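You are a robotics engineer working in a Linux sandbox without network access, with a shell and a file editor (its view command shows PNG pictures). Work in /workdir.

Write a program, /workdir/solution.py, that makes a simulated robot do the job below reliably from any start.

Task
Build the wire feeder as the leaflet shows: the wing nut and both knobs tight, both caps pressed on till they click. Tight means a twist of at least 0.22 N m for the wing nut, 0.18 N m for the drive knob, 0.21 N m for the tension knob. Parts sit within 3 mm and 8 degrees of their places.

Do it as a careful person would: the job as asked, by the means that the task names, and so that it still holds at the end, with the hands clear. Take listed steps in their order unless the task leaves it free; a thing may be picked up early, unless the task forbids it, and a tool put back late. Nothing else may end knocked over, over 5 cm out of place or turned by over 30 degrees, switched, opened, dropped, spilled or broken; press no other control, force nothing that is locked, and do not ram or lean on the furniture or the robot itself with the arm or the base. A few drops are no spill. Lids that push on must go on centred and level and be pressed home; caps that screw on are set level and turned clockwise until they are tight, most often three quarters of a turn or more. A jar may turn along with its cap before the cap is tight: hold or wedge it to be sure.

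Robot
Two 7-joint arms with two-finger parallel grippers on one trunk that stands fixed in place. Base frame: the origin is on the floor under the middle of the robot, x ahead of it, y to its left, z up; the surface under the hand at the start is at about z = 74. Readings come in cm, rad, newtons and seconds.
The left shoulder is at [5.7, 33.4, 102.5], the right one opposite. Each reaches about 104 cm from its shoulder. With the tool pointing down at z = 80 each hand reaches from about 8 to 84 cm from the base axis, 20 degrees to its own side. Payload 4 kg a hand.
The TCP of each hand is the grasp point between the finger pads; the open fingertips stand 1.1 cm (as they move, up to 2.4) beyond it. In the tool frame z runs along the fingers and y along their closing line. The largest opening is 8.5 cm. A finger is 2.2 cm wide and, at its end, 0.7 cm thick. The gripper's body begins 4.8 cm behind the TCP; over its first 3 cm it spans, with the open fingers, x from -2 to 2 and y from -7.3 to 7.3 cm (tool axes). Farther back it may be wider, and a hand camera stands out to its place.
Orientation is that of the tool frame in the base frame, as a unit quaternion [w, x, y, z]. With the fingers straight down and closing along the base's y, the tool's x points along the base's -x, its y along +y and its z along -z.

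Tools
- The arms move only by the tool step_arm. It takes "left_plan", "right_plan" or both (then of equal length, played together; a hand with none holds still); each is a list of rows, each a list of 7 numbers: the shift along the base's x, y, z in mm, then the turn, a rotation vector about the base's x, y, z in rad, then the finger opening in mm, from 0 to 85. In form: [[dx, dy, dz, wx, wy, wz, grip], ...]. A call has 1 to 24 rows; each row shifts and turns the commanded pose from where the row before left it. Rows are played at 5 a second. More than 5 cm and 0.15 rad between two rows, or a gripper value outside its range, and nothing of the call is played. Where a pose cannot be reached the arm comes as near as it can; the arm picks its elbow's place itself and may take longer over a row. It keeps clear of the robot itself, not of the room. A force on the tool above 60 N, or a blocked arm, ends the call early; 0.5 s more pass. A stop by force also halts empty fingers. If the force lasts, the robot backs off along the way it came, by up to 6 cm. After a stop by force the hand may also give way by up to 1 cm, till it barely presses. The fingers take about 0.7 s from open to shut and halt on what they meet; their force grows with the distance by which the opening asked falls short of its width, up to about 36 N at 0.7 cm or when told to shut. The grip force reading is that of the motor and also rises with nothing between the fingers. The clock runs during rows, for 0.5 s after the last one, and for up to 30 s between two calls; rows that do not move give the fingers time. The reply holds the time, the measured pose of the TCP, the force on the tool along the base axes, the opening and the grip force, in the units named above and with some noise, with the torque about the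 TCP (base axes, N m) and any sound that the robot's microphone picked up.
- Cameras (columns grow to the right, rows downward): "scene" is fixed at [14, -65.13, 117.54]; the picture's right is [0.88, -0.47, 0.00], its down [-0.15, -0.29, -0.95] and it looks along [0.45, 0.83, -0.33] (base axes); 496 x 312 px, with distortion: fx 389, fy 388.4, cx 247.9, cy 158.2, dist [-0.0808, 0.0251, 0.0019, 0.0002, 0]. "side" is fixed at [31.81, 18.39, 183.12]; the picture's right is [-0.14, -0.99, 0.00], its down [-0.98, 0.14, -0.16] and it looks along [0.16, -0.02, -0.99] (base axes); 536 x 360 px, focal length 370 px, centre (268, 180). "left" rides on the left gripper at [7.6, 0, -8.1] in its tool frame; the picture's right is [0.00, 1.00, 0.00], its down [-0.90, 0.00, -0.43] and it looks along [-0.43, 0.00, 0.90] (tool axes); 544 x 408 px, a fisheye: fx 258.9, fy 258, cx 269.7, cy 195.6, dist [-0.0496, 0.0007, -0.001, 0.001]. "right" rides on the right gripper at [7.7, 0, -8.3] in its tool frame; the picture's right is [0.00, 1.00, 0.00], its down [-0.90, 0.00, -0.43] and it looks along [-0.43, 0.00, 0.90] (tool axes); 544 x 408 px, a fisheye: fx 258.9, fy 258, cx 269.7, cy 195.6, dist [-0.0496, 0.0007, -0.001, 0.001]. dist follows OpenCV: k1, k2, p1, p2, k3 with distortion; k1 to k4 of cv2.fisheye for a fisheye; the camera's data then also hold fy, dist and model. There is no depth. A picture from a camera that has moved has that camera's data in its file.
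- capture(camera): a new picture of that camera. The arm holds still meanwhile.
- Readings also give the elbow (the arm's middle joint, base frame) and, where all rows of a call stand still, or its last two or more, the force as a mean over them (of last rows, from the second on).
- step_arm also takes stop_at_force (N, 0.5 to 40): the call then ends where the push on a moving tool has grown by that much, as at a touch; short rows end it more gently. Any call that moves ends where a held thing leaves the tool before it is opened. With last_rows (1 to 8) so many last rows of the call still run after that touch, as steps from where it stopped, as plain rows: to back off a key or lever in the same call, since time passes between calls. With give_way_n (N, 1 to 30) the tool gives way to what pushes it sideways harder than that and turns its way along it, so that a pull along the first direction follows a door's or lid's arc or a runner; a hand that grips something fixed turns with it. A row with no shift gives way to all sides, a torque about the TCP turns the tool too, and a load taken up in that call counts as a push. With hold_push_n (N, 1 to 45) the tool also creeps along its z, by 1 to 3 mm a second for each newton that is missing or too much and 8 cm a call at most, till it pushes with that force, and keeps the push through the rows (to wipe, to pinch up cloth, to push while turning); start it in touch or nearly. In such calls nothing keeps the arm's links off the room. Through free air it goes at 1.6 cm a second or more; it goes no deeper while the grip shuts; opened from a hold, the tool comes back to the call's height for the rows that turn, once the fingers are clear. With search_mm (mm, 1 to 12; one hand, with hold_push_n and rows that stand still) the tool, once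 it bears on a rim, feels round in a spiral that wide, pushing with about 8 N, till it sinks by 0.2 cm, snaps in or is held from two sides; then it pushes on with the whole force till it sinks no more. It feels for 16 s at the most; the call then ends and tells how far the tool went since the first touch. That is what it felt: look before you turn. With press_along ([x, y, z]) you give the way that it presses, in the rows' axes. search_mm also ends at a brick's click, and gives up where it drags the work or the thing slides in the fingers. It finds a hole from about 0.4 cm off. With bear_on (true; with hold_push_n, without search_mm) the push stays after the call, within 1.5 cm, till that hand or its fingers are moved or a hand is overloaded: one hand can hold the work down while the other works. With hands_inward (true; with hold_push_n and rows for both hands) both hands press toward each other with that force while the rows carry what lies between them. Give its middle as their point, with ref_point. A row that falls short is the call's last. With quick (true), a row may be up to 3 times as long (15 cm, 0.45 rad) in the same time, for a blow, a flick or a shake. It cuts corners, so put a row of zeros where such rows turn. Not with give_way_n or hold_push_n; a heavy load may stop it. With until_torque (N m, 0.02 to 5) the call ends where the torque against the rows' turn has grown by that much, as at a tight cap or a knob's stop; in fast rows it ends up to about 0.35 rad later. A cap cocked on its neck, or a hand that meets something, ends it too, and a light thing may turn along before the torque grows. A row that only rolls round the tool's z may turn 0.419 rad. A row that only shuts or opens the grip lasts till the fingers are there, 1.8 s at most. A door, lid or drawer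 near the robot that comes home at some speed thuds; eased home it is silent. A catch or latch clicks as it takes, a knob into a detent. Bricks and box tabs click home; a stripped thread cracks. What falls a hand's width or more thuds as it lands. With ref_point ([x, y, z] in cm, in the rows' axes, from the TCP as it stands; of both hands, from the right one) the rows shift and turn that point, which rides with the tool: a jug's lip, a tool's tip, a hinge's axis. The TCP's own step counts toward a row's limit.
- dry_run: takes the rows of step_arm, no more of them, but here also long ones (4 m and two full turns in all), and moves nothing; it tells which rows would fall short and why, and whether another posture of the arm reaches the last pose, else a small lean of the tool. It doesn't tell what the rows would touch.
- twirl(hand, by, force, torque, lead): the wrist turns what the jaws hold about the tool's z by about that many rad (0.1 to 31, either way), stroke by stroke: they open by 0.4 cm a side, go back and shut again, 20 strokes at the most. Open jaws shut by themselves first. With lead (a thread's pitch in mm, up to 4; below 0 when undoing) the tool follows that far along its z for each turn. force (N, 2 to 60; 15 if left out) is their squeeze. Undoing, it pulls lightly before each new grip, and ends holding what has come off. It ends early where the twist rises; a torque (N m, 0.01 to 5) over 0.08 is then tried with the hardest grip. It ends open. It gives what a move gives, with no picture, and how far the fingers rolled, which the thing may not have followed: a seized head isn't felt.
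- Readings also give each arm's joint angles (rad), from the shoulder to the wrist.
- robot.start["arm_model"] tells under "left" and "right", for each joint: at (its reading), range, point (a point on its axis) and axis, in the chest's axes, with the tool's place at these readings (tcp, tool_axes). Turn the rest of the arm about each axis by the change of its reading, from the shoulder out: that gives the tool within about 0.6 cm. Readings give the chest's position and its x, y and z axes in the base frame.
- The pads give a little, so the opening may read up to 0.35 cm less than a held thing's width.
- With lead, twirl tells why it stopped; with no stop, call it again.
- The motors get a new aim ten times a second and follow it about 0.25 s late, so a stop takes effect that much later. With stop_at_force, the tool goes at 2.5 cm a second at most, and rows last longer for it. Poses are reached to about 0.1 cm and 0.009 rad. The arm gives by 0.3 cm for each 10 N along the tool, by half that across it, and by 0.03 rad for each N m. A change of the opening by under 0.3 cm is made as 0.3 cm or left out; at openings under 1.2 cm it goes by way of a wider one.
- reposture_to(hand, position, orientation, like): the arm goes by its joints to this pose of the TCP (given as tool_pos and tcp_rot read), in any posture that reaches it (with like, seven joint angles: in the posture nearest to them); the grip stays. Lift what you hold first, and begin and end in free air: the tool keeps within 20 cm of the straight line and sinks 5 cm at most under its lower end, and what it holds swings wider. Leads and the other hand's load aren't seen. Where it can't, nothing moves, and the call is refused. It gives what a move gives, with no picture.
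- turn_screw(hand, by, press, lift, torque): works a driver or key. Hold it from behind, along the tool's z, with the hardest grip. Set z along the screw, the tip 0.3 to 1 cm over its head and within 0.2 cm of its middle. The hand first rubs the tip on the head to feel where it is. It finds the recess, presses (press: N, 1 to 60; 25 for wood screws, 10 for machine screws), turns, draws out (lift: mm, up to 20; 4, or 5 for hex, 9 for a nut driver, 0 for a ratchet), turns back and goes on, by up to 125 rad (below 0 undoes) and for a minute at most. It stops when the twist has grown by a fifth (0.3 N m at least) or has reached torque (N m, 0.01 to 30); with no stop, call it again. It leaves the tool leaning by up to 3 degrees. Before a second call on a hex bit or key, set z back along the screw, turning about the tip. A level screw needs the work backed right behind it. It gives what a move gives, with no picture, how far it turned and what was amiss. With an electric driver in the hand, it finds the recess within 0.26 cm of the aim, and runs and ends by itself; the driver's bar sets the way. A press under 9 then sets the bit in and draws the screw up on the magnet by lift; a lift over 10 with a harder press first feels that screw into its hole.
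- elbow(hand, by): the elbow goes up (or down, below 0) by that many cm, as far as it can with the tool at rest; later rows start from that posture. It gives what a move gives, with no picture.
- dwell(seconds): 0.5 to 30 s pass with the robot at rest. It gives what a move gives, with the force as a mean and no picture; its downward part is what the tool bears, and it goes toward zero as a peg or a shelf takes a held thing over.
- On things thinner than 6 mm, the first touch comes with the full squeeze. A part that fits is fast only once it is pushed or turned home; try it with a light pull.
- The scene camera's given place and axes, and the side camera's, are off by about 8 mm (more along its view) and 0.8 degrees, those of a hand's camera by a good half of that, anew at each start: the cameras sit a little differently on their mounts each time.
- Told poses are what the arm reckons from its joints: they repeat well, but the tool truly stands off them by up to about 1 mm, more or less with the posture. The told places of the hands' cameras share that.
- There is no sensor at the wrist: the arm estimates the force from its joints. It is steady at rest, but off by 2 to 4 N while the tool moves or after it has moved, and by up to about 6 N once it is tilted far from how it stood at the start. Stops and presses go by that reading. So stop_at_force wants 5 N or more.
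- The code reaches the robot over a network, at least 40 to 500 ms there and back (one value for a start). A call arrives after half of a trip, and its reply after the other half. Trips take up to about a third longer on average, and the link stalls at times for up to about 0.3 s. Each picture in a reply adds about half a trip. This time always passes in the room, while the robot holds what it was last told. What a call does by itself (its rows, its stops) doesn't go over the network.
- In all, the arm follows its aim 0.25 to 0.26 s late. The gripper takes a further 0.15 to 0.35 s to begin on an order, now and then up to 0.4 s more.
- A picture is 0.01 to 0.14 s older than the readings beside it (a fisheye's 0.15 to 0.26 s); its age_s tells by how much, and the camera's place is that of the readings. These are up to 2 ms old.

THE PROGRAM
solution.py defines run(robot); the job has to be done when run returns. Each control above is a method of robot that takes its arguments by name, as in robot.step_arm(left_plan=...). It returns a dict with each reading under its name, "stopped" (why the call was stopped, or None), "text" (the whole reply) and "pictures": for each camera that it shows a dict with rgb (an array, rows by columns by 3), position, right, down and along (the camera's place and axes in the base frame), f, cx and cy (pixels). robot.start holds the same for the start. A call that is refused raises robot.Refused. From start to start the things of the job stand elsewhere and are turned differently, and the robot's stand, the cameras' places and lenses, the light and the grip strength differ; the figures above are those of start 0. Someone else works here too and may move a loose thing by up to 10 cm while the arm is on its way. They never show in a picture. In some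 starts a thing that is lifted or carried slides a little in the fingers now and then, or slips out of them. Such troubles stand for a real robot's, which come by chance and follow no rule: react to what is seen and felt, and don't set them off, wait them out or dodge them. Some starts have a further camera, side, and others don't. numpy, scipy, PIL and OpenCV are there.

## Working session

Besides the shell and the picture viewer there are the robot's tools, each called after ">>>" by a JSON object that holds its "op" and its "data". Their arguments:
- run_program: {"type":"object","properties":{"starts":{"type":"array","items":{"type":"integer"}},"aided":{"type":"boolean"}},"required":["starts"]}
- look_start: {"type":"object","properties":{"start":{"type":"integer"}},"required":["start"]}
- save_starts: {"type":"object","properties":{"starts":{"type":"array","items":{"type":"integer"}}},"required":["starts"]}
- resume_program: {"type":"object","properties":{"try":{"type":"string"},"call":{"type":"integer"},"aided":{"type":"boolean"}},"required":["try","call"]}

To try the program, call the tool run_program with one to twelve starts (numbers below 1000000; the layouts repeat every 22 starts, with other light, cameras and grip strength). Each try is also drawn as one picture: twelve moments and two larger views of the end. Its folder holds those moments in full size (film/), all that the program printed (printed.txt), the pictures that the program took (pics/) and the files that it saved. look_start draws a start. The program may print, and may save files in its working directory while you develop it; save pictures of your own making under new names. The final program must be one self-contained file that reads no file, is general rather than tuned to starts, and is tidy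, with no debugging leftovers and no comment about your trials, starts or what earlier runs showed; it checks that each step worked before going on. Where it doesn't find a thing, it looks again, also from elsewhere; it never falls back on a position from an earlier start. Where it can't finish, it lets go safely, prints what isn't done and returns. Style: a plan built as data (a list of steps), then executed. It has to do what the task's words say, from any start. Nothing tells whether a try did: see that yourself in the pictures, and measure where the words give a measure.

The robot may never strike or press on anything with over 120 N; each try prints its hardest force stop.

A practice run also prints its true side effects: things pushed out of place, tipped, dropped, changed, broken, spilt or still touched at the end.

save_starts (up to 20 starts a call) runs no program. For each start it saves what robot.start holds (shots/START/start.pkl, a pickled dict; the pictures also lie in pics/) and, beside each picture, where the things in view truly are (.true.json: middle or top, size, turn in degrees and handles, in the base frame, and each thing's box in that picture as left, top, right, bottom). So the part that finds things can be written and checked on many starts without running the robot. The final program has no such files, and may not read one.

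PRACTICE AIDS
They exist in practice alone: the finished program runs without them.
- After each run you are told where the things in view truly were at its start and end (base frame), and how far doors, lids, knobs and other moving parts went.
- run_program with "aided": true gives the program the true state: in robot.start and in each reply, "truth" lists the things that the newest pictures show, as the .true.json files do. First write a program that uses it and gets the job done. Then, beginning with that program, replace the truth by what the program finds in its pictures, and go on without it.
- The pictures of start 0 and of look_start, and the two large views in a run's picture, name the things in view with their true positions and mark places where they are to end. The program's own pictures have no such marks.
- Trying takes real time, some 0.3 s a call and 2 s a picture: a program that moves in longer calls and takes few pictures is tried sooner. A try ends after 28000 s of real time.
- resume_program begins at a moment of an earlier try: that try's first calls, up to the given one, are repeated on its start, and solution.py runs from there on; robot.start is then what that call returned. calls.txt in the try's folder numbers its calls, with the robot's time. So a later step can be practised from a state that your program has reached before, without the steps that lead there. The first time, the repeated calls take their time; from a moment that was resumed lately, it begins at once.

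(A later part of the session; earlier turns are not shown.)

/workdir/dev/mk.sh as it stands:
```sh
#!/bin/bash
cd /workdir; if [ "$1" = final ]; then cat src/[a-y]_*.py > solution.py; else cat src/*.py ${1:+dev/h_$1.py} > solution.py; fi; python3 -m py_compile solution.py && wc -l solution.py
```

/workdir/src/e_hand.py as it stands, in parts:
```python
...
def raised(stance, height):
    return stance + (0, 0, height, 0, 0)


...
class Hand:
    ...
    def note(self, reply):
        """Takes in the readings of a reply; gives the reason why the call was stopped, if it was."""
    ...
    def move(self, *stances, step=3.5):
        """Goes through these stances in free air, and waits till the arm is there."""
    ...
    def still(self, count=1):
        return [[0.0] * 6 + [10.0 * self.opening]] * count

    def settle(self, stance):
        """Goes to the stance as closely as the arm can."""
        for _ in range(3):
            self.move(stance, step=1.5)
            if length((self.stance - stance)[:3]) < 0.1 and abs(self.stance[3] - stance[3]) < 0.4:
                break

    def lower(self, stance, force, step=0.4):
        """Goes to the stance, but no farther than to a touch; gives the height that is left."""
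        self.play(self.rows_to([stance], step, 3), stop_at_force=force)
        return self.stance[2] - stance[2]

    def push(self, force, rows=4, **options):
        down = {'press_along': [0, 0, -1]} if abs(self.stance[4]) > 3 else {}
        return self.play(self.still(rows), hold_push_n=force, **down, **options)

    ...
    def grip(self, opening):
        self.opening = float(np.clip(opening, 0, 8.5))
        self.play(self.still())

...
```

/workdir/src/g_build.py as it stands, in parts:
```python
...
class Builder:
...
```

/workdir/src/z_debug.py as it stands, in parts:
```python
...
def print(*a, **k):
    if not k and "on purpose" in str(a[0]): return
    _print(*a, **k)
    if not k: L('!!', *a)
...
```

```bash
cd /workdir; grep -E "#7(29|30|37|38) " runs/038_start224/all.txt | cut -c1-420; grep -h "heard: snap" runs/0[34][0-8]_*/all.txt | grep -o "step_arm {[^}]*}" | sort | uniq -c; grep -l "pop" runs/*/all.txt; cat > dev/h_x.py <<'EOF'

def _run(robot):
    b = Builder(robot); h = b.hands[0]; h.opening = 0
    for f in (15, 22, 30, 38):
        r = robot.step_arm(left_plan=h.still(4), hold_push_n=f)
        print(f, r['left_tool_pos'], r['left_ft_force'], [l for l in r['text'].split('\n') if 'heard' in l], [k for k in r if not k.startswith(('left', 'right'))])
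    h.note(r); h.aim = h.pose
    h.move(raised(h.stance, 5), step=1)
    print([t for t in robot.capture(camera='left')['truth'] if t['name'] == 'roller cap'])
EOF
dev/mk.sh x
```

```text
1244.6 #729 step_arm {'stop_at_force': 7} [  0.04  -0.19 -13.44  -0.     0.     0.  ] 5 [58.66, 6.99, 84.2] F [-1.4, 0.5, -2.7] T [0.01, 0.18, 0.05] w 1.68 23.6 heard: snap, pop
1246.5 #730 step_arm {'stop_at_force': 7} [ 0.33  0.28 -8.1   0.   -0.    0.  ] 3 [58.61, 7.01, 83.7] F [-1.1, -0.7, 1.2] T [0.13, 0.06, 0.17] w 1.68 23.9
1256.1 #737 step_arm {'stop_at_force': 7} [  0.03  -0.12 -14.96   0.    -0.    -0.  ] 5 [58.64, 7.09, 84.83] F [-1.9, -0.7, 6.9] T [0.13, -0.02, 0.04] w 0.0 14.6
1257.6 #738 step_arm {'hold_push_n': 15} [0. 0. 0. 0. 0. 0.] 4 [58.65, 7.06, 84.82] F [-5.8, 0.8, 15.5] T [0.21, 0.06, -0.01] w 0.0 13.6
     62 step_arm {'hold_push_n': 15}
      1 step_arm {'hold_push_n': 8, 'press_along': [0, 0, -1], 'search_mm': 4}
      8 step_arm {'hold_push_n': 8, 'search_mm': 4}
     17 step_arm {'stop_at_force': 7}
     15 step_arm {}
runs/038_start224/all.txt
1993 solution.py
```

>>> {"op": "resume_program", "data": {"try": "038_start224", "call": 738, "aided": true}}

```text
start 224: the program ran to its end; ended at 1270 s after 9 calls; force stops 0; side effects: none; picture: runs/049_start224/film.png
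truly, at the start (base frame, cm): brake disc middle [83.9, 44.4, 74.5], turned 148.0 degrees; small wire spool middle [58.5, 40.2, 76.9], turned -67.0 degrees; spool washer middle [71.2, 35.9, 74.5], turned 108.0 degrees; brake spring middle [78.4, 22.7, 75.0], turned 40.0 degrees; inlet guide middle [39.9, -17.4, 75.3], turned -17.0 degrees; outlet guide middle [75.4, -15.1, 75.3], turned -19.0 degrees; shaft spacer middle [69.5, 22.5, 74.5], turned -31.0 degrees; drive roll middle [64.0, -9.1, 74.6], turned -30.0 degrees; pressure arm middle [69.7, 8.8, 75.5], turned -93.0 degrees; pressure roller middle [63.9, -20.4, 74.6], turned -171.0 degrees; wing nut middle [72.8, -0.7, 74.8], turned -85.0 degrees; drive knob middle [63.1, -3.5, 75.4], turned 117.0 degrees; roller cap middle [68.8, 29.6, 74.7], turned 92.0 degrees; pivot cap middle [46.4, -3.9, 74.8], turned -132.0 degrees; tension knob middle [44.2, 5.0, 75.5], turned 109.0 degrees; feeder base middle [57.0, 14.0, 82.0], turned -90.0 degrees
truly, at the end (base frame, cm): brake disc middle [57.0, 21.5, 79.3], turned 83.0 degrees; small wire spool middle [57.0, 21.5, 82.7], turned -88.0 degrees; spool washer middle [57.0, 21.5, 86.1], turned 96.0 degrees; brake spring middle [57.0, 21.3, 87.6], turned -4.0 degrees; inlet guide middle [57.0, 11.9, 80.1], turned -90.0 degrees; outlet guide middle [57.0, 1.9, 80.1], turned -90.0 degrees; shaft spacer middle [55.4, 7.0, 79.3], turned -49.0 degrees; drive roll middle [55.4, 7.0, 80.4], turned -5.0 degrees; pressure arm middle [60.2, 6.8, 80.3], turned -90.0 degrees; pressure roller middle [58.6, 7.0, 80.4], turned 114.0 degrees; wing nut middle [57.0, 21.5, 89.6], turned 81.0 degrees; drive knob middle [55.4, 7.0, 82.4], turned 69.0 degrees; roller cap middle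 [58.6, 7.0, 81.8], turned 136.0 degrees; pivot cap middle [61.8, 11.2, 80.7], turned -116.0 degrees; tension knob middle [44.2, 5.0, 75.5], turned 109.0 degrees; feeder base middle [57.0, 14.0, 82.0], turned -90.0 degrees
15 [58.64, 7.02, 84.83] [-3.9, 0.1, 13.4] [] ['stopped', 'text', 'clock', 'chest position', 'chest axes', 'truth', 'pictures']
22 [58.64, 7.02, 84.82] [-6.5, 0.9, 21.3] [] ['stopped', 'text', 'clock', 'chest position', 'chest axes', 'truth', 'pictures']
30 [58.64, 7.02, 84.81] [-9.8, 2.0, 31.0] [] ['stopped', 'text', 'clock', 'chest position', 'chest axes', 'truth', 'pictures']
38 [58.64, 7.02, 84.8] [-12.4, 3.0, 38.9] [] ['stopped', 'text', 'clock', 'chest position', 'chest axes', 'truth', 'pictures']
[{'name': 'roller cap', 'centre': [58.6, 7.0, 81.8], 'size': [1.7, 1.7, 1.4], 'yaw': 136.0, 'tilt': 0, 'foot_top_z': [81.0, 82.5]}]
```

```bash
cd /workdir; cat > dev/h_x.py <<'EOF'

def _run(robot):
    b = Builder(robot); h = b.hands[0]
    def tr(w):
        t = [t for t in robot.capture(camera='left')['truth'] if t['name'] == 'roller cap']; print(w, h.stance, t and (t[0]['centre'], t[0]['foot_top_z'], t[0]['tilt']))
    h.opening = 0; h.move(raised(h.stance, 5), step=1)
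    top = np.array([58.64, 7.02, 83.75, 195, 0]); h.grip(2.6); h.move(raised(top, 3)); tr('before')
    h.lower(top, 7); h.grip(0); print(h.width, h.stance)
    for i in range(8):
        r = robot.step_arm(left_plan=[[0, 0, 1, 0, 0, 0, 0]] + [[0] * 7] * 2); print(r['left_tool_pos'], r['left_ft_force'], [l for l in r['text'].split('\n') if 'heard' in l])
    h.note(r); h.aim = h.pose; tr('pulled')
    h.lower(raised(top, -0.05), 9, 0.1); h.grip(2.6); h.move(raised(top, 4)); tr('left')
    h.grip(0); h.settle(raised(top, 2)); h.lower(raised(top, .5), 7, .3)
    for f in (15, 30): h.push(f); print(f, h.stance, h.clicked)
    h.move(raised(top, 5)); h.grip(3); tr('pressed')
EOF
dev/mk.sh x
```

```text
1999 solution.py
```

>>> {"op": "resume_program", "data": {"try": "038_start224", "call": 738, "aided": true}}

```text
start 224: the program ran to its end; ended at 1300 s after 33 calls; force stops 0; side effects: none; picture: runs/050_start224/film.png
truly, at the start (base frame, cm): brake disc middle [83.9, 44.4, 74.5], turned 148.0 degrees; small wire spool middle [58.5, 40.2, 76.9], turned -67.0 degrees; spool washer middle [71.2, 35.9, 74.5], turned 108.0 degrees; brake spring middle [78.4, 22.7, 75.0], turned 40.0 degrees; inlet guide middle [39.9, -17.4, 75.3], turned -17.0 degrees; outlet guide middle [75.4, -15.1, 75.3], turned -19.0 degrees; shaft spacer middle [69.5, 22.5, 74.5], turned -31.0 degrees; drive roll middle [64.0, -9.1, 74.6], turned -30.0 degrees; pressure arm middle [69.7, 8.8, 75.5], turned -93.0 degrees; pressure roller middle [63.9, -20.4, 74.6], turned -171.0 degrees; wing nut middle [72.8, -0.7, 74.8], turned -85.0 degrees; drive knob middle [63.1, -3.5, 75.4], turned 117.0 degrees; roller cap middle [68.8, 29.6, 74.7], turned 92.0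 degrees; pivot cap middle [46.4, -3.9, 74.8], turned -132.0 degrees; tension knob middle [44.2, 5.0, 75.5], turned 109.0 degrees; feeder base middle [57.0, 14.0, 82.0], turned -90.0 degrees
truly, at the end (base frame, cm): small wire spool middle [57.0, 21.5, 82.7], turned -88.0 degrees; spool washer middle [57.0, 21.5, 86.1], turned 96.0 degrees; brake spring middle [57.0, 21.3, 87.6], turned -4.0 degrees; inlet guide middle [57.0, 11.9, 80.1], turned -90.0 degrees; outlet guide middle [57.0, 1.9, 80.1], turned -90.0 degrees; shaft spacer middle [55.4, 7.0, 79.3], turned -49.0 degrees; drive roll middle [55.4, 7.0, 80.4], turned -5.0 degrees; pressure arm middle [60.3, 6.8, 80.3], turned -90.0 degrees; pressure roller middle [58.6, 7.0, 80.4], turned 114.0 degrees; wing nut middle [57.0, 21.5, 89.6], turned 81.0 degrees; drive knob middle [55.4, 7.0, 82.4], turned 69.0 degrees; roller cap middle [58.6, 7.0, 81.8], turned 136.0 degrees; pivot cap middle [61.8, 11.2, 80.7], turned -116.0 degrees; tension knob middle [44.2, 5.0, 75.5], turned 109.0 degrees; feeder base middle [57.0, 14.0, 82.0], turned -90.0 degrees; short tube middle [54.3, -23.7, 75.2], turned 0.0 degrees
before [ 58.66   7.02  86.69 195.06   0.08] ([58.6, 7.0, 81.8], [81.0, 82.5], 0)
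1.68 [ 58.65   6.98  83.75 195.06   0.1 ]
[58.65, 6.97, 83.8] [-0.5, -0.6, 1.1] []
[58.64, 6.98, 83.88] [-0.5, -0.4, 1.2] []
[58.63, 7.01, 83.99] [-0.5, -0.3, -0.4] []
[58.61, 7.01, 84.12] [-0.2, -0.3, -0.6] []
[58.63, 7.01, 84.21] [-0.1, -0.3, -1.2] []
[58.63, 7.0, 84.26] [-0.2, -0.6, -1.4] []
[58.62, 7.01, 84.44] [-1.0, -0.8, -1.4] []
[58.63, 7.0, 84.52] [-0.9, -1.0, -1.4] []
pulled [ 58.63   7.    84.52 195.06   0.21] ([58.6, 7.0, 82.5], [81.8, 83.2], 0)
left [ 58.67   6.98  87.8  195.17  -0.21] ([58.6, 7.0, 81.8], [81.0, 82.5], 0)
15 [ 58.68   7.04  84.82 195.06  -0.2 ] False
30 [ 58.7    7.04  84.8  195.06  -0.17] False
pressed [ 58.67   7.01  88.75 194.82  -0.44] ([58.6, 7.0, 81.8], [81.0, 82.5], 0)
```

```bash
cd /workdir; cat dev/mk.sh; wc -l src/*.py; cat src/e_hand.py
```

```text
#!/bin/bash
cd /workdir; if [ "$1" = final ]; then cat src/[a-y]_*.py > solution.py; else cat src/*.py ${1:+dev/h_$1.py} > solution.py; fi; python3 -m py_compile solution.py && wc -l solution.py
    72 src/a_head.py
   287 src/b_shapes.py
   334 src/c_vision.py
   232 src/d_bench.py
   229 src/e_hand.py
   284 src/f_plan.py
   432 src/g_build.py
   114 src/z_debug.py
  1984 total


# ---------------------------------------------------------------- the hands
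#
# A stance is the TCP's x, y and z, the tool's yaw, and its pitch: the lean of the fingers toward that yaw.

WRIST = 31.0                  # from the TCP back to the wrist
FOLDED, REACH = 27.0, 73.0    # the least and the greatest distance from the shoulder to the wrist
MID_YAW = 140                 # of the left hand, with its wrist in the middle of its range
TURNING_RANGE = 60.0          # the hand changes its yaw no farther than this from the shoulder
CRUISE = 4.0                  # the least height over the table at which anything travels
MARGIN = 2.5                  # kept from all things on the way
POSTURE = (-0.5, 0.1, -0.3, 1.9, 0.0, 1.2, 2.7)     # the usual joint angles of a parked arm, in rad


def tool_pose(stance):
    return shift(*stance[:3]) @ turn(z=stance[3]) @ turn(y=180 - stance[4])


def stance_of(pose, near):
    """The stance for this pose of the tool, with the yaw that is nearest to the given one."""
    yaw = near + wrapped(heading(pose) - near)
    forward = pose[0, 2] * np.cos(np.radians(yaw)) + pose[1, 2] * np.sin(np.radians(yaw))
    return np.array([*pose[:3, 3], yaw, np.degrees(np.arctan2(forward, -pose[2, 2]))])


def raised(stance, height):
    return stance + (0, 0, height, 0, 0)


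def between(stances, step, angle):
    """The way through these stances in steps no longer than this, without the first stance."""
    way = []
    for start, end in zip(stances, stances[1:]):
        count = int(max(length((end - start)[:3]) / step, length((end - start)[3:]) / angle)) + 1
        way += list(np.linspace(start, end, count + 1)[1:])
    return way


class Hand:
    """One arm with its gripper and camera."""

    def __init__(self, robot, side):
        self.robot, self.side, self.sign = robot, side, 1 if side == 'left' else -1
        self.shoulder = np.array([6, 33 * self.sign, 102.5])
        self.mount = np.zeros(6)
        self.load = None            # the part in the fingers, and its pose in the tool frame
        self.clicked = False
        self.note(robot.start)
        self.aim = self.pose        # the pose that the arm has been told to take
        self.opening = min(self.width, 8.5)

    def note(self, reply):
        """Takes in the readings of a reply; gives the reason why the call was stopped, if it was."""
        w, x, y, z = reply[f'{self.side}_tcp_rot']
        self.pose = shift(*reply[f'{self.side}_tool_pos'])
        self.pose[:3, :3] = Rotation.from_quat([x, y, z, w]).as_matrix()
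        self.joints = reply[f'{self.side}_joint angles']
        self.stance = stance_of(self.pose, self.sign * 62 * (2.6 - self.joints[6]))
        self.width, self.twist = reply[f'{self.side}_width'], reply[f'{self.side}_wrist_torque'][2]
        self.clicked |= 'heard: ' in reply['text'] and any(word in reply['text'] for word in ('snap', 'click'))
        return reply['stopped']

    def look(self):
        picture = self.robot.capture(camera=self.side)['pictures'][self.side]
        return View(picture, self.pose, self.width, self.mount)

    def stance_for(self, pose):
        return stance_of(pose, MID_YAW * self.sign)

    def stretch(self, stance):
        """From the shoulder to the wrist."""
        yaw, pitch = np.radians(stance[3:])
        fingers = np.array([np.sin(pitch) * np.cos(yaw), np.sin(pitch) * np.sin(yaw), -np.cos(pitch)])
        return stance[:3] - WRIST * fingers - self.shoulder

    def effort(self, stance, reserve=0.0):
        """How awkward the stance is; infinite if it is out of reach."""
        out = self.stretch(raised(stance, 4))
        stretch = length(out) / (REACH - 0.3 - reserve)
        folded = (FOLDED + reserve) / length(out[:2])
        wound = abs(stance[3] * self.sign - MID_YAW) / (145 - 5 * reserve)
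        if max(stretch, folded, wound) > 1 or not -75 < stance[4] < 40.1:
            return np.inf
        return 2 * stretch ** 12 + folded ** 12 + wound ** 4 + abs(stance[4]) / 12

    def contorted(self):
        """Whether the shoulder or the wrist is in its mirrored posture, in which it soon runs into a joint's end."""
        return abs(self.joints[0]) > 1.8 or self.joints[5] < 0

    def reposture(self, stance):
        """Goes to the stance by the joints, into the usual posture; the tool swings wide on the way."""
        x, y, z, w = Rotation.from_matrix(tool_pose(stance)[:3, :3]).as_quat().tolist()
        self.note(self.robot.reposture_to(hand=self.side, position=stance[:3].tolist(), orientation=[w, x, y, z],
                                          like=list(POSTURE)))
        self.aim = self.pose

    def reachable(self, stance):
        """The stance, drawn toward the shoulder as far as it is out of reach."""
        out = self.stretch(stance)
        excess = length(out[:2]) - np.sqrt(REACH ** 2 - out[2] ** 2)
        return stance - (*unit(out[:2]) * max(excess, 0), 0, 0, 0)

    def rows(self, way):
        poses = [self.aim, *(tool_pose(self.reachable(stance)) for stance in way)]
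        return [[*map(float, 10 * (end - start)[:3, 3]),
                 *map(float, Rotation.from_matrix(end[:3, :3] @ start[:3, :3].T).as_rotvec()), 10.0 * self.opening]
                for start, end in zip(poses, poses[1:])]

    def play(self, rows, **options):
        for first in range(0, len(rows), 24):
            batch = rows[first:first + 24]
            stopped = self.note(self.robot.step_arm(**{f'{self.side}_plan': batch}, **options))
            for row in batch:
                self.aim = nudged(self.aim, np.r_[np.divide(row[:3], 10), np.degrees(row[3:6])], self.aim[:3, 3])
            if stopped or 'hold_push_n' in options:
                self.aim = self.pose
            if self.load and (self.width < 0.5 or 'left the tool' in (stopped or '')):
                (part, _), self.load = self.load, None
                raise Trouble(f'the {part.name} slipped out of the fingers')
            if stopped:
                return stopped

    def off_aim(self):
        """The shift and the turn from the pose that the arm was told to take to the one that it has."""
        twist = Rotation.from_matrix(self.pose[:3, :3] @ self.aim[:3, :3].T)
        return np.r_[(self.pose - self.aim)[:3, 3], twist.as_rotvec(degrees=True)]

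    def rows_to(self, stances, step, angle):
        return self.rows(between([stance_of(self.aim, self.stance[3]), *stances], step, angle))

    def move(self, *stances, step=3.5):
        """Goes through these stances in free air, and waits till the arm is there."""
        stopped = self.play(self.rows_to(stances, step, 7.5))
        for wait in range(6):
            miss = self.off_aim()
            if stopped:
                break
            if length(miss[:3]) < 0.2 + 0.08 * wait and length(miss[3:]) < 1 + 0.3 * wait:
                self.aim = nudged(self.aim, (0.7 if wait else 0.3) * miss, self.aim[:3, 3])
                return
            if wait == 2 and length(miss[:3]) < 4:      # a push has left the arm's own aim elsewhere
                self.aim = self.pose
                stopped = self.play(self.rows_to(stances[-1:], 1, 7.5))
            else:
                stopped = self.play(self.still(3))
        self.aim = self.pose
        raise Trouble(f'the {self.side} hand did not get to its place')

    def still(self, count=1):
        return [[0.0] * 6 + [10.0 * self.opening]] * count

    def settle(self, stance):
        """Goes to the stance as closely as the arm can."""
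        for _ in range(3):
            self.move(stance, step=1.5)
            if length((self.stance - stance)[:3]) < 0.1 and abs(self.stance[3] - stance[3]) < 0.4:
                break

    def lower(self, stance, force, step=0.4):
        """Goes to the stance, but no farther than to a touch; gives the height that is left."""
        self.play(self.rows_to([stance], step, 3), stop_at_force=force)
        return self.stance[2] - stance[2]

    def push(self, force, rows=4, **options):
        down = {'press_along': [0, 0, -1]} if abs(self.stance[4]) > 3 else {}
        return self.play(self.still(rows), hold_push_n=force, **down, **options)

    def feel(self):
        """Feels round with the held part for its pin; tells whether it sank."""
        sank = self.push(8, rows=2, search_mm=4)
        if not sank:        # the arm is left straining sideways till a touch stops it
            self.lower(raised(self.stance, -1), force=5, step=0.3)
        return bool(sank)

    def grip(self, opening):
        self.opening = float(np.clip(opening, 0, 8.5))
        self.play(self.still())

    def roll(self, stance_at, yaw, step, **options):
        """Turns to this yaw through the stances that the function gives; tells whether it was stopped."""
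        start = stance_of(self.aim, self.stance[3])[3]
        yaws = np.linspace(start, yaw, int(abs(yaw - start) / step) + 2)
        return bool(self.play(self.rows(map(stance_at, yaws)), **options))

    def creep(self, stance_at, yaw, step, limit):
        """Turns clockwise toward this yaw with a pause after each step; tells whether the twist rose to the limit."""
        for goal in np.linspace(self.stance[3], yaw, int((self.stance[3] - yaw) / step) + 2)[1:]:
            if self.roll(stance_at, goal, 7.5) or self.twist > limit:
                return True
        return False

    def pulled_in(self, stance):
        out = stance[:2] - self.shoulder[:2]
        return np.array([*self.shoulder[:2] + out * min(1, TURNING_RANGE / length(out)), stance[2], stance[3], 0])

    def route(self, start, goal):
        """The stances to pass, but for their heights."""
        if length((goal - start)[:2]) < 6 and length((goal - start)[3:]) < 25:
            return [start, goal]
        return [start, self.pulled_in(start), self.pulled_in(goal), goal]

    def can_visit(self, *stances):
        """Whether the arm can go to these stances, one after the other."""
        way = [self.stance]
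        for goal in stances:
            start = way[-1]
            way += [np.array([*s[:2], max(s[2], TABLE + 16), *s[3:]]) for s in self.route(start, goal)[1:-1]] + [goal]
        text = self.robot.dry_run(**{f'{self.side}_plan': self.rows(between(way, 100, 100))[:24]})['text']
        return 'fall short' not in text

    def travel(self, goal, room):
        """Goes to the goal over all that is in the way; a part is carried as low as that allows."""
        way = np.array([self.stance, *between(self.route(self.stance, goal), 2, 7)])
        points = hand_points(round(max(self.opening, self.width), 1))
        if self.load:
            points = np.vstack([points, carried(self.load[1], self.load[0].shape.corners)])
        safe = []
        for stance in way:
            placed = carried(tool_pose(stance), points)
            safe.append(stance[2] + max(room.lift(placed, MARGIN), TABLE + CRUISE - placed[:, 2].min()))
        safe = maximum_filter1d(safe, 5)
        arch = np.minimum(np.maximum.accumulate(safe), np.maximum.accumulate(safe[::-1])[::-1])
        way[:, 2] = arch if self.load else np.maximum(arch, np.linspace(way[0, 2], goal[2], len(way)))
        if way[0, 2] > self.stance[2] + 0.5:
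            self.move(way[0], step=2)
        self.move(*way[1:], step=2.5 if self.load else 4)
        if abs(way[-1, 2] - goal[2]) > 0.1:
            self.move(goal, step=2)
```

```bash
cd /workdir; cat src/g_build.py
```

```text
# ---------------------------------------------------------------- building

ATTEMPTS = 10
WING_LAG = 27     # the wings trail the pads by this angle as the nut is turned


class Builder:
    def __init__(self, robot):
        self.robot, self.bench = robot, Bench()
        self.hands = [Hand(robot, side) for side in ('left', 'right')]
        self.rng, self.whim = np.random.default_rng(0), 0.0
        self.move = None        # for which a part was last taken
        self.turns = 0.0        # that the part of this step has been given

    def planner(self, step):
        return Planner(self.hands, self.bench, step, self.rng, self.whim)

    def make_way(self, hand):
        for other in self.hands:
            if other is not hand:
                self.park(other)

    def travel(self, hand, goal):
        self.make_way(hand)
        hand.travel(goal, Room(self.bench))

    def park(self, hand):
        goal = np.multiply(PARK, (1, hand.sign, 1, hand.sign, 1))
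        if length((hand.stance - goal)[:3]) > 2 and (hand.stance[2] < TABLE + 25 or not hand.contorted()):
            hand.travel(goal, Room(self.bench))
        if hand.contorted():
            hand.reposture(goal)

    # ---- finding things

    def tour(self, hand, stances):
        views = []
        hand.grip(8.5)
        if hand.contorted():
            self.make_way(hand)
            self.park(hand)
        for stance in stances:
            self.travel(hand, np.multiply(stance, (1, hand.sign, 1, hand.sign, 1), dtype=float))
            views.append(hand.look())
        return views

    @staticmethod
    def looks_round(hand, feeder):
        x, y = hand.pulled_in(np.array([*feeder[:3, 3], 0, 0]))[:2]
        return [(x, y * hand.sign, 96, yaw, 0) for yaw in (270, 180, 90, 0)]

    def calibrate(self, seen):
        """Finds the feeder, and with its help how each camera sits."""
        rough = self.bench.find_feeder([view for views in seen.values() for view in views])
        if rough is None:
            return
        feeders = []
        for hand in reversed(self.hands):
            views = seen[hand] + self.tour(hand, self.looks_round(hand, rough))
            hand.mount, feeder, misfit = calibrate(views, rough)
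            if misfit > 1:
                return
            for view in views:
                view.mounted(hand.mount)
            feeders += [(sum(view.clarity(PINS, pose) for view in views[-4:]), pose)
                        for pose in (feeder, feeder @ turn(z=180))]
        self.bench.feeder = best_of(feeders)[1]

    def survey(self, step, rounds=1):
        """Looks over the table in so many rounds, and in more as long as the step's part has not shown."""
        bench, part, seen = self.bench, step.part, {hand: [] for hand in self.hands}
        for number, looks in enumerate((FIRST_LOOKS, None, MORE_LOOKS), 1):
            for hand in self.hands:
                if looks or bench.feeder is not None:
                    seen[hand] += self.tour(hand, looks or self.looks_round(hand, bench.feeder))
            views = [view for views in seen.values() for view in views]
            if bench.feeder is None:
                self.calibrate(seen)
            elif number < 3:
                bench.follow_feeder(views)
            if bench.feeder is not None and number >= min(rounds, 3):
                bench.sight(views)
                if part in bench.met:
                    bench.check_pin(step, views, 1.45 * SURE if number < 3 or part in bench.loose else SURE)
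                bench.map(views)
                if part in bench.loose or part in bench.fitted:
                    return
                bench.doubts[part] += 1
        raise Trouble(f'the {"feeder" if bench.feeder is None else part.name} was not found')

    def locate(self, hand, part):
        """Looks at the loose part from close by; tells whether it lies about as it was thought to."""
        bench = self.bench
        view, known = bench.explain(hand.look(), [part]), bench.loose.pop(part)
        matches = [(weight, *view.match(part, part.middle(known), attitude, 2.0 if bench.doubts[part] else 1.5))
                   for weight, attitude in bench.attitudes(part)]
        least = SURE if part.foot(known) < TABLE + 0.5 else 0.7 * SURE      # the feeder is a busy background
        _, pose = best_of((score * (1 if tilted_alike(pose, known) else 0.78 * weight), pose)
                          for weight, score, pose in matches if weight * score > least)
        if pose is None:
            bench.misses.append((part, known))
            raise Trouble(f'the {part.name} is not where it was')
        if abs(pose[2, 2]) > 0.99 and part.period:
            turns = range(0, 360, part.period)
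            pose = min((pose @ turn(z=angle) for angle in turns), key=lambda turned: np.abs(turned - known).sum())
        elif abs(pose[2, 2]) > 0.99 and tilted_alike(pose, known):
            pose = shift(*(pose - known)[:3, 3]) @ known
        bench.loose[part] = pose
        bench.map([view], pose[:3, 3], radius=10)
        return length(carried(pose, part.shape.corners) - carried(known, part.shape.corners)).max() < 0.7

    # ---- moving parts

    def choose(self, step):
        """The best move that the arm can really make."""
        for move in self.planner(step).options():
            self.make_way(move.hand)
            poses = [self.bench.loose[move.step.part] @ move.grip.pose, move.target @ move.grip.pose]
            if move.then:
                poses += [move.target @ move.then.grip.pose, move.then.target @ move.then.grip.pose]
            if move.hand.can_visit(*map(move.hand.stance_for, poses)):
                return move
        raise Trouble(f'no way to take the {step.part.name} was found')

    def fetch(self, step):
        """Takes up the part so that it can be fitted; if need be, it is first set down at a better place."""
        for _ in range(10):
            move = self.choose(step)
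            hand, part = move.hand, move.step.part
            hand.opening = move.grip.hold.width + OPEN
            self.travel(hand, raised(hand.stance_for(self.bench.loose[part] @ move.grip.pose), HOVER))
            if self.locate(hand, part) and self.take(move):
                if move.seats:
                    return move
                self.put_down(move)
        raise Trouble(f'the {step.part.name} could not be taken up')

    def take(self, move):
        """Shuts the fingers on the part under the hand; tells whether they hold it well."""
        hand, grip, part = move.hand, move.grip, move.step.part
        pose = self.bench.loose[part]
        if self.planner(move.step).cost(hand, pose, grip, grip.spare) == np.inf:
            return False
        stance = stance_of(pose @ grip.pose, hand.stance[3])
        hand.opening = grip.hold.width + grip.spare
        hand.move(raised(stance, HOVER - 1))
        if hand.lower(stance, force=9, step=0.5) > 0.25:
            return self.back_off(hand, part)
        hand.settle(stance)
        hand.grip(0)
        held = inverse(hand.pose) @ pose
        slack = 1.5 if grip.rough else max(0.45, 0.14 * grip.hold.width)
        good = max(0.6, grip.hold.width - slack) < hand.width < grip.hold.width + 0.35
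        if good and move.seats:
            view = self.bench.explain(hand.look(), [part])
            seen = self.held_pose(hand, view, part, held)
            held = held if seen is None and view.screens(part, pose) else seen
            good = held is not None and abs(hand.width - grip.hold.width) < 0.22
            good = good and abs((held @ grip.pose)[0, 3]) < (0.15 if move.step.lead else 0.3)
        if not good:
            return self.back_off(hand, part, grip.hold.width + grip.spare)
        hand.load, self.move = (part, held), move
        del self.bench.loose[part]
        return True

    def back_off(self, hand, part, opening=0.0):
        """Leaves a part that the fingers may have disturbed."""
        empty = hand.width < 0.3
        hand.grip(max(opening, hand.opening))
        hand.move(raised(hand.stance, 3), step=1)
        self.bench.misses.append((part, self.bench.loose[part]))
        if empty:
            raise Trouble(f'the fingers did not find the {part.name}')
        self.bench.doubts[part] = max(1, self.bench.doubts[part])
        self.whim += 0.5
        return False

    @staticmethod
    def held_pose(hand, view, part, expected):
        """The pose in the tool frame at which the view shows the held part; None if it does not."""
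        freedoms, angles = (SLIDE + SPIN, range(-24, 25, 12)) if part in (ROLL, WING_NUT) else (SLIDE, (0,))
        start = hand.pose @ expected
        found = view.search(part.shape, [start @ turn(z=angle) for angle in angles], 0.8)
        fits = [view.fit(part.shape, pose, freedoms) for pose in (start, *found)]
        score, pose = best_of((view.likeness(part, pose) / (1 + 2 * length((pose - start)[:3, 3]) ** 2), pose)
                              for pose in fits)
        if score < 0.7 * SURE:
            return None
        if part.holds[0].yaws is ALONG_Y:
            pose = pose @ turn(z=wrapped(heading(hand.pose) - heading(pose), 180))
        return inverse(hand.pose) @ pose

    def put_down(self, move):
        """Lowers the held part onto the table and leaves it there."""
        hand, (part, held) = move.hand, move.hand.load
        stance = hand.stance_for(move.target @ inverse(held))
        self.travel(hand, raised(stance, 4))
        if all(hand.lower(raised(stance, -0.3), force=6, step=0.3) > 1.5 for _ in range(2)):
            raise Trouble(f'the {part.name} met something as it was set down')
        if move.then and self.shift_grip(move.then):
            return self.put_down(move.then)
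        self.let_go(hand, OPEN)
        self.bench.loose[part], self.bench.doubts[part] = settled(part, move.target), 1
        hand.move(raised(hand.stance, 3), step=1)

    def shift_grip(self, move):
        """Swings the hand about the lying part, with the fingers so close to it that it cannot roll away;
        tells whether they hold it again."""
        hand, grip, (part, held) = move.hand, move.grip, move.hand.load
        pose = hand.pose @ held
        pose = shift(z=TABLE + grip.attitude[2, 3] - pose[2, 3]) @ pose
        self.let_go(hand, 0.3)
        hand.move(*(stance_of(pose @ replace(grip, pitch=pitch).pose, hand.stance[3])
                    for pitch in np.linspace(hand.stance[4], grip.pitch, 20)))
        hand.grip(0)
        if abs(hand.width - grip.hold.width) < 0.4:
            hand.load, self.move = (part, inverse(hand.pose) @ pose), move
        return bool(hand.load)

    @staticmethod
    def let_go(hand, extra):
        hand.load = None
        hand.grip(hand.width + extra)

    # ---- fitting parts

    def aim(self, step, move):
        """Brings the held part over its pin; gives the stance at which it will rest."""
        hand, (part, held) = move.hand, move.hand.load
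        target = inverse(self.bench.feeder) @ move.target
        above = step.rim + 0.7 - target[2, 3]
        self.travel(hand, raised(hand.stance_for(move.target @ inverse(held)), above))
        view = hand.look()
        again = self.held_pose(hand, view, part, held)
        if again is None or length((again - held)[:3, 3]) > 0.45:
            raise Trouble(f'the {part.name} has shifted in the fingers')
        held = shift(*0.35 * (held - again)[:3, 3]) @ again
        hand.load = part, held
        feeder = self.bench.feeder_in(view, [(part.shape, hand.pose @ held)])
        stance = stance_of(feeder @ target @ inverse(held), hand.stance[3])
        hand.settle(raised(stance, above - 0.3))
        return stance

    @staticmethod
    def insert(step, hand, stance):
        """Lowers the part over its pin; where it catches, the hand first leans on it and then feels for the hole."""
        part, held = hand.load
        depth = step.rim - step.seat - step.loose

        def goes_down(over, slack=0.0):
            goal = np.array([*over[:2], stance[2] - 0.25, *twisted[3:]])
            return any(hand.lower(goal, force=7, step=0.3) < 0.25 + min(0.5, depth / 2) + slack for _ in range(2))

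        for twist in (0, 0, *step.twists):
            twisted = stance_of(tool_pose(stance) @ held @ turn(z=twist) @ inverse(held), stance[3])
            if twist:
                hand.move(np.array([*twisted[:2], hand.stance[2] + 0.15, *twisted[3:]]))
            if goes_down(twisted):
                return
            caught = hand.stance[2]
            hand.push(8, rows=3)
            if hand.stance[2] < caught - 0.2 and goes_down(hand.stance):
                return
            sank = hand.feel()
            if goes_down(hand.stance, 0.3 if sank else 0.0):
                return
        raise Trouble(f'the {part.name} would not go on')

    def place(self, step):
        """Puts the part on its pin; gives the hand that did it."""
        move = self.fetch(step)
        hand = move.hand
        stance = self.aim(step, move)
        for each in self.hands:
            each.clicked = False
        self.insert(step, hand, stance)
        self.bench.fitted[step.part] = step.pose @ turn(z=heading(move.target) - heading(self.bench.feeder))
        self.let_go(hand, RELEASE)
        hand.move(raised(hand.stance, 5), step=1)
        return hand

    def on_pin(self, hand, step):
        """The pose at which the part shows on its pin, from where the hand is."""
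        view = hand.look()
        score, pose = seated(step, view, self.bench.feeder_in(view))
        if score < 0.7 * SURE:
            del self.bench.fitted[step.part]
            raise Trouble(f'the {step.part.name} does not show on its pin')
        return pose

    def come_over(self, hand, step, grip):
        """Brings the hand over the part on its pin; gives the part's pose."""
        self.travel(hand, raised(hand.stance_for(shift(*(self.bench.feeder @ step.pose)[:3, 3]) @ grip.pose), 5))
        return self.on_pin(hand, step)

    def tighten(self, step):
        """Turns the part clockwise, stroke by stroke, till it has three times borne well over the twist asked for."""
        part, ways = step.part, self.planner(step).turnings()
        if not ways:
            raise Trouble(f'no hand has room to turn the {part.name}')
        hand, grip, last_yaw = ways[0]
        hand.opening = wide = part.shape.size[0] + 1.2
        pose = self.come_over(hand, step, replace(grip, yaw=last_yaw - 30))
        top, expected = self.bench.feeder[2, 3] + step.seat + step.loose, step.loose / step.lead
        resists, proofs, fast = False, 0, 8 if grip.pitch else 20

        def stance_at(yaw):
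            height = top - step.lead * min(self.turns, expected)
            return stance_of(shift(*pose[:2, 3], height) @ replace(grip, yaw=yaw).pose, yaw)

        def first_yaw(across):
            """The wings have to lie along the pads."""
            return last_yaw - (last_yaw - across) % 180 if part is WING_NUT else last_yaw

        start = first_yaw(heading(pose) + 90)
        hand.move(raised(stance_at(start), 4))
        if hand.lower(stance_at(start), force=9) > 0.25:
            raise Trouble(f'the fingers did not get round the {part.name}')
        for _ in range(int(360 * (expected + 3) / min(last_yaw - grip.yaw, 180)) + 20):
            hand.settle(stance_at(start))
            hand.grip(0)
            if hand.width < grip.hold.width - 0.4:
                self.bench.misses.append((part, self.bench.feeder @ self.bench.fitted.pop(part)))
                raise Trouble(f'the fingers did not get hold of the {part.name}')
            limit = step.torque * (1.85 if self.turns < expected + 1.5 else 1.4)      # weak fingers slip early
            if resists or self.turns > expected - 1.1:
                resists = hand.creep(stance_at, grip.yaw, 4 if part is WING_NUT else 7, limit)
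            else:
                resists = hand.roll(stance_at, grip.yaw, fast, until_torque=0.45)
            self.turns += (start - hand.stance[3]) / 360
            twist = hand.twist
            hand.grip(wide)
            twist -= hand.twist         # the reading's offset stays the same while the arm is at rest
            proofs += twist > 0.75 * limit and self.turns > expected / 2
            if proofs == 3:
                wings = hand.stance[3] + 90 + WING_LAG
                self.bench.fitted[part] = step.pose @ turn(z=wings - heading(self.bench.feeder))
                hand.move(raised(hand.stance, 5), step=1)
                return hand
            start = first_yaw(hand.stance[3] + (WING_LAG / 2 if resists or proofs else 0))
            hand.roll(stance_at, start + 4, fast)
        raise Trouble(f'the {part.name} did not come tight')

    def press(self, step):
        """Presses the cap home with the shut fingertips."""
        ways = self.planner(step).pressings()
        if not ways:
            raise Trouble(f'no hand has room to press the {step.part.name}')
        hand, grip = ways[0]
        hand.opening = 3.0
        pose = self.come_over(hand, step, grip)
        on_top = hand.stance_for(shift(*pose[:2, 3], self.bench.feeder[2, 3] + step.seat) @ grip.pose)
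        hand.grip(0)
        hand.settle(raised(on_top, 1.2))
        hand.lower(raised(on_top, -0.3), force=7, step=0.3)
        for force in (15, 22, 30, 38):
            hand.push(force)
            if any(hand.clicked for hand in self.hands):
                hand.move(raised(on_top, 5), step=1)
                hand.grip(3.0)
                return hand
        raise Trouble(f'the {step.part.name} did not click')

    # ---- carrying out the plan

    def lay_down(self, hand):
        """Sets the held part on the nearest free place, lying as it did when it was taken."""
        planner, grip = self.planner(self.move.step), self.move.grip
        for places in planner.free_places(grip.attitude, hand.stance):
            for move in planner.moves([(0, hand, grip)], places)[:3]:
                if hand.can_visit(hand.stance_for(move.target @ grip.pose)):
                    self.bench.misses.append((planner.part, move.target))
                    return self.put_down(move)
        hand.lower(raised(hand.stance, TABLE - hand.stance[2]), force=6)
        self.let_go(hand, RELEASE)

    def recover(self):
        """Frees the hands of what they hold or touch, and lifts them straight up."""
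        for hand in self.hands:
            if hand.load:
                hand.move(raised(hand.stance, 0.5))
                self.lay_down(hand)
            elif hand.opening < hand.width - 0.5:
                self.let_go(hand, RELEASE)
            height = hand.stance[2] - TABLE
            if height < 26:
                hand.move(raised(hand.stance, max(3, 18 - height)))

    def carry_out(self, step):
        """Does the step and checks it, with several attempts; tells whether it is done."""
        bench, part, self.turns = self.bench, step.part, 0.0
        for attempt in range(ATTEMPTS):
            self.whim = 0.7 * min(attempt, 4)
            try:
                if attempt:
                    self.recover()
                if attempt or part not in bench.loose:
                    self.survey(step, rounds=attempt)
                hand = None if part in bench.fitted else self.place(step)
                if step.lead:
                    hand = self.tighten(step)
                if step.clicks:
                    hand = self.press(step)
                if hand:
                    self.on_pin(hand, step)
                return True
            except (Trouble, self.robot.Refused) as trouble:
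                print(trouble)
                bench.doubts[part] += 1
        return False

    def withdraw(self):
        """Takes both hands away, empty."""
        for _ in range(3):
            try:
                self.recover()
                for hand in self.hands:
                    self.park(hand)
                return
            except (Trouble, self.robot.Refused) as trouble:
                print(trouble)


def run(robot):
    builder = Builder(robot)
    for number, step in enumerate(PLAN):
        if not builder.carry_out(step):
            print('Not done:', ', '.join(step.part.name for step in PLAN[number:]))
            break
    builder.withdraw()
```

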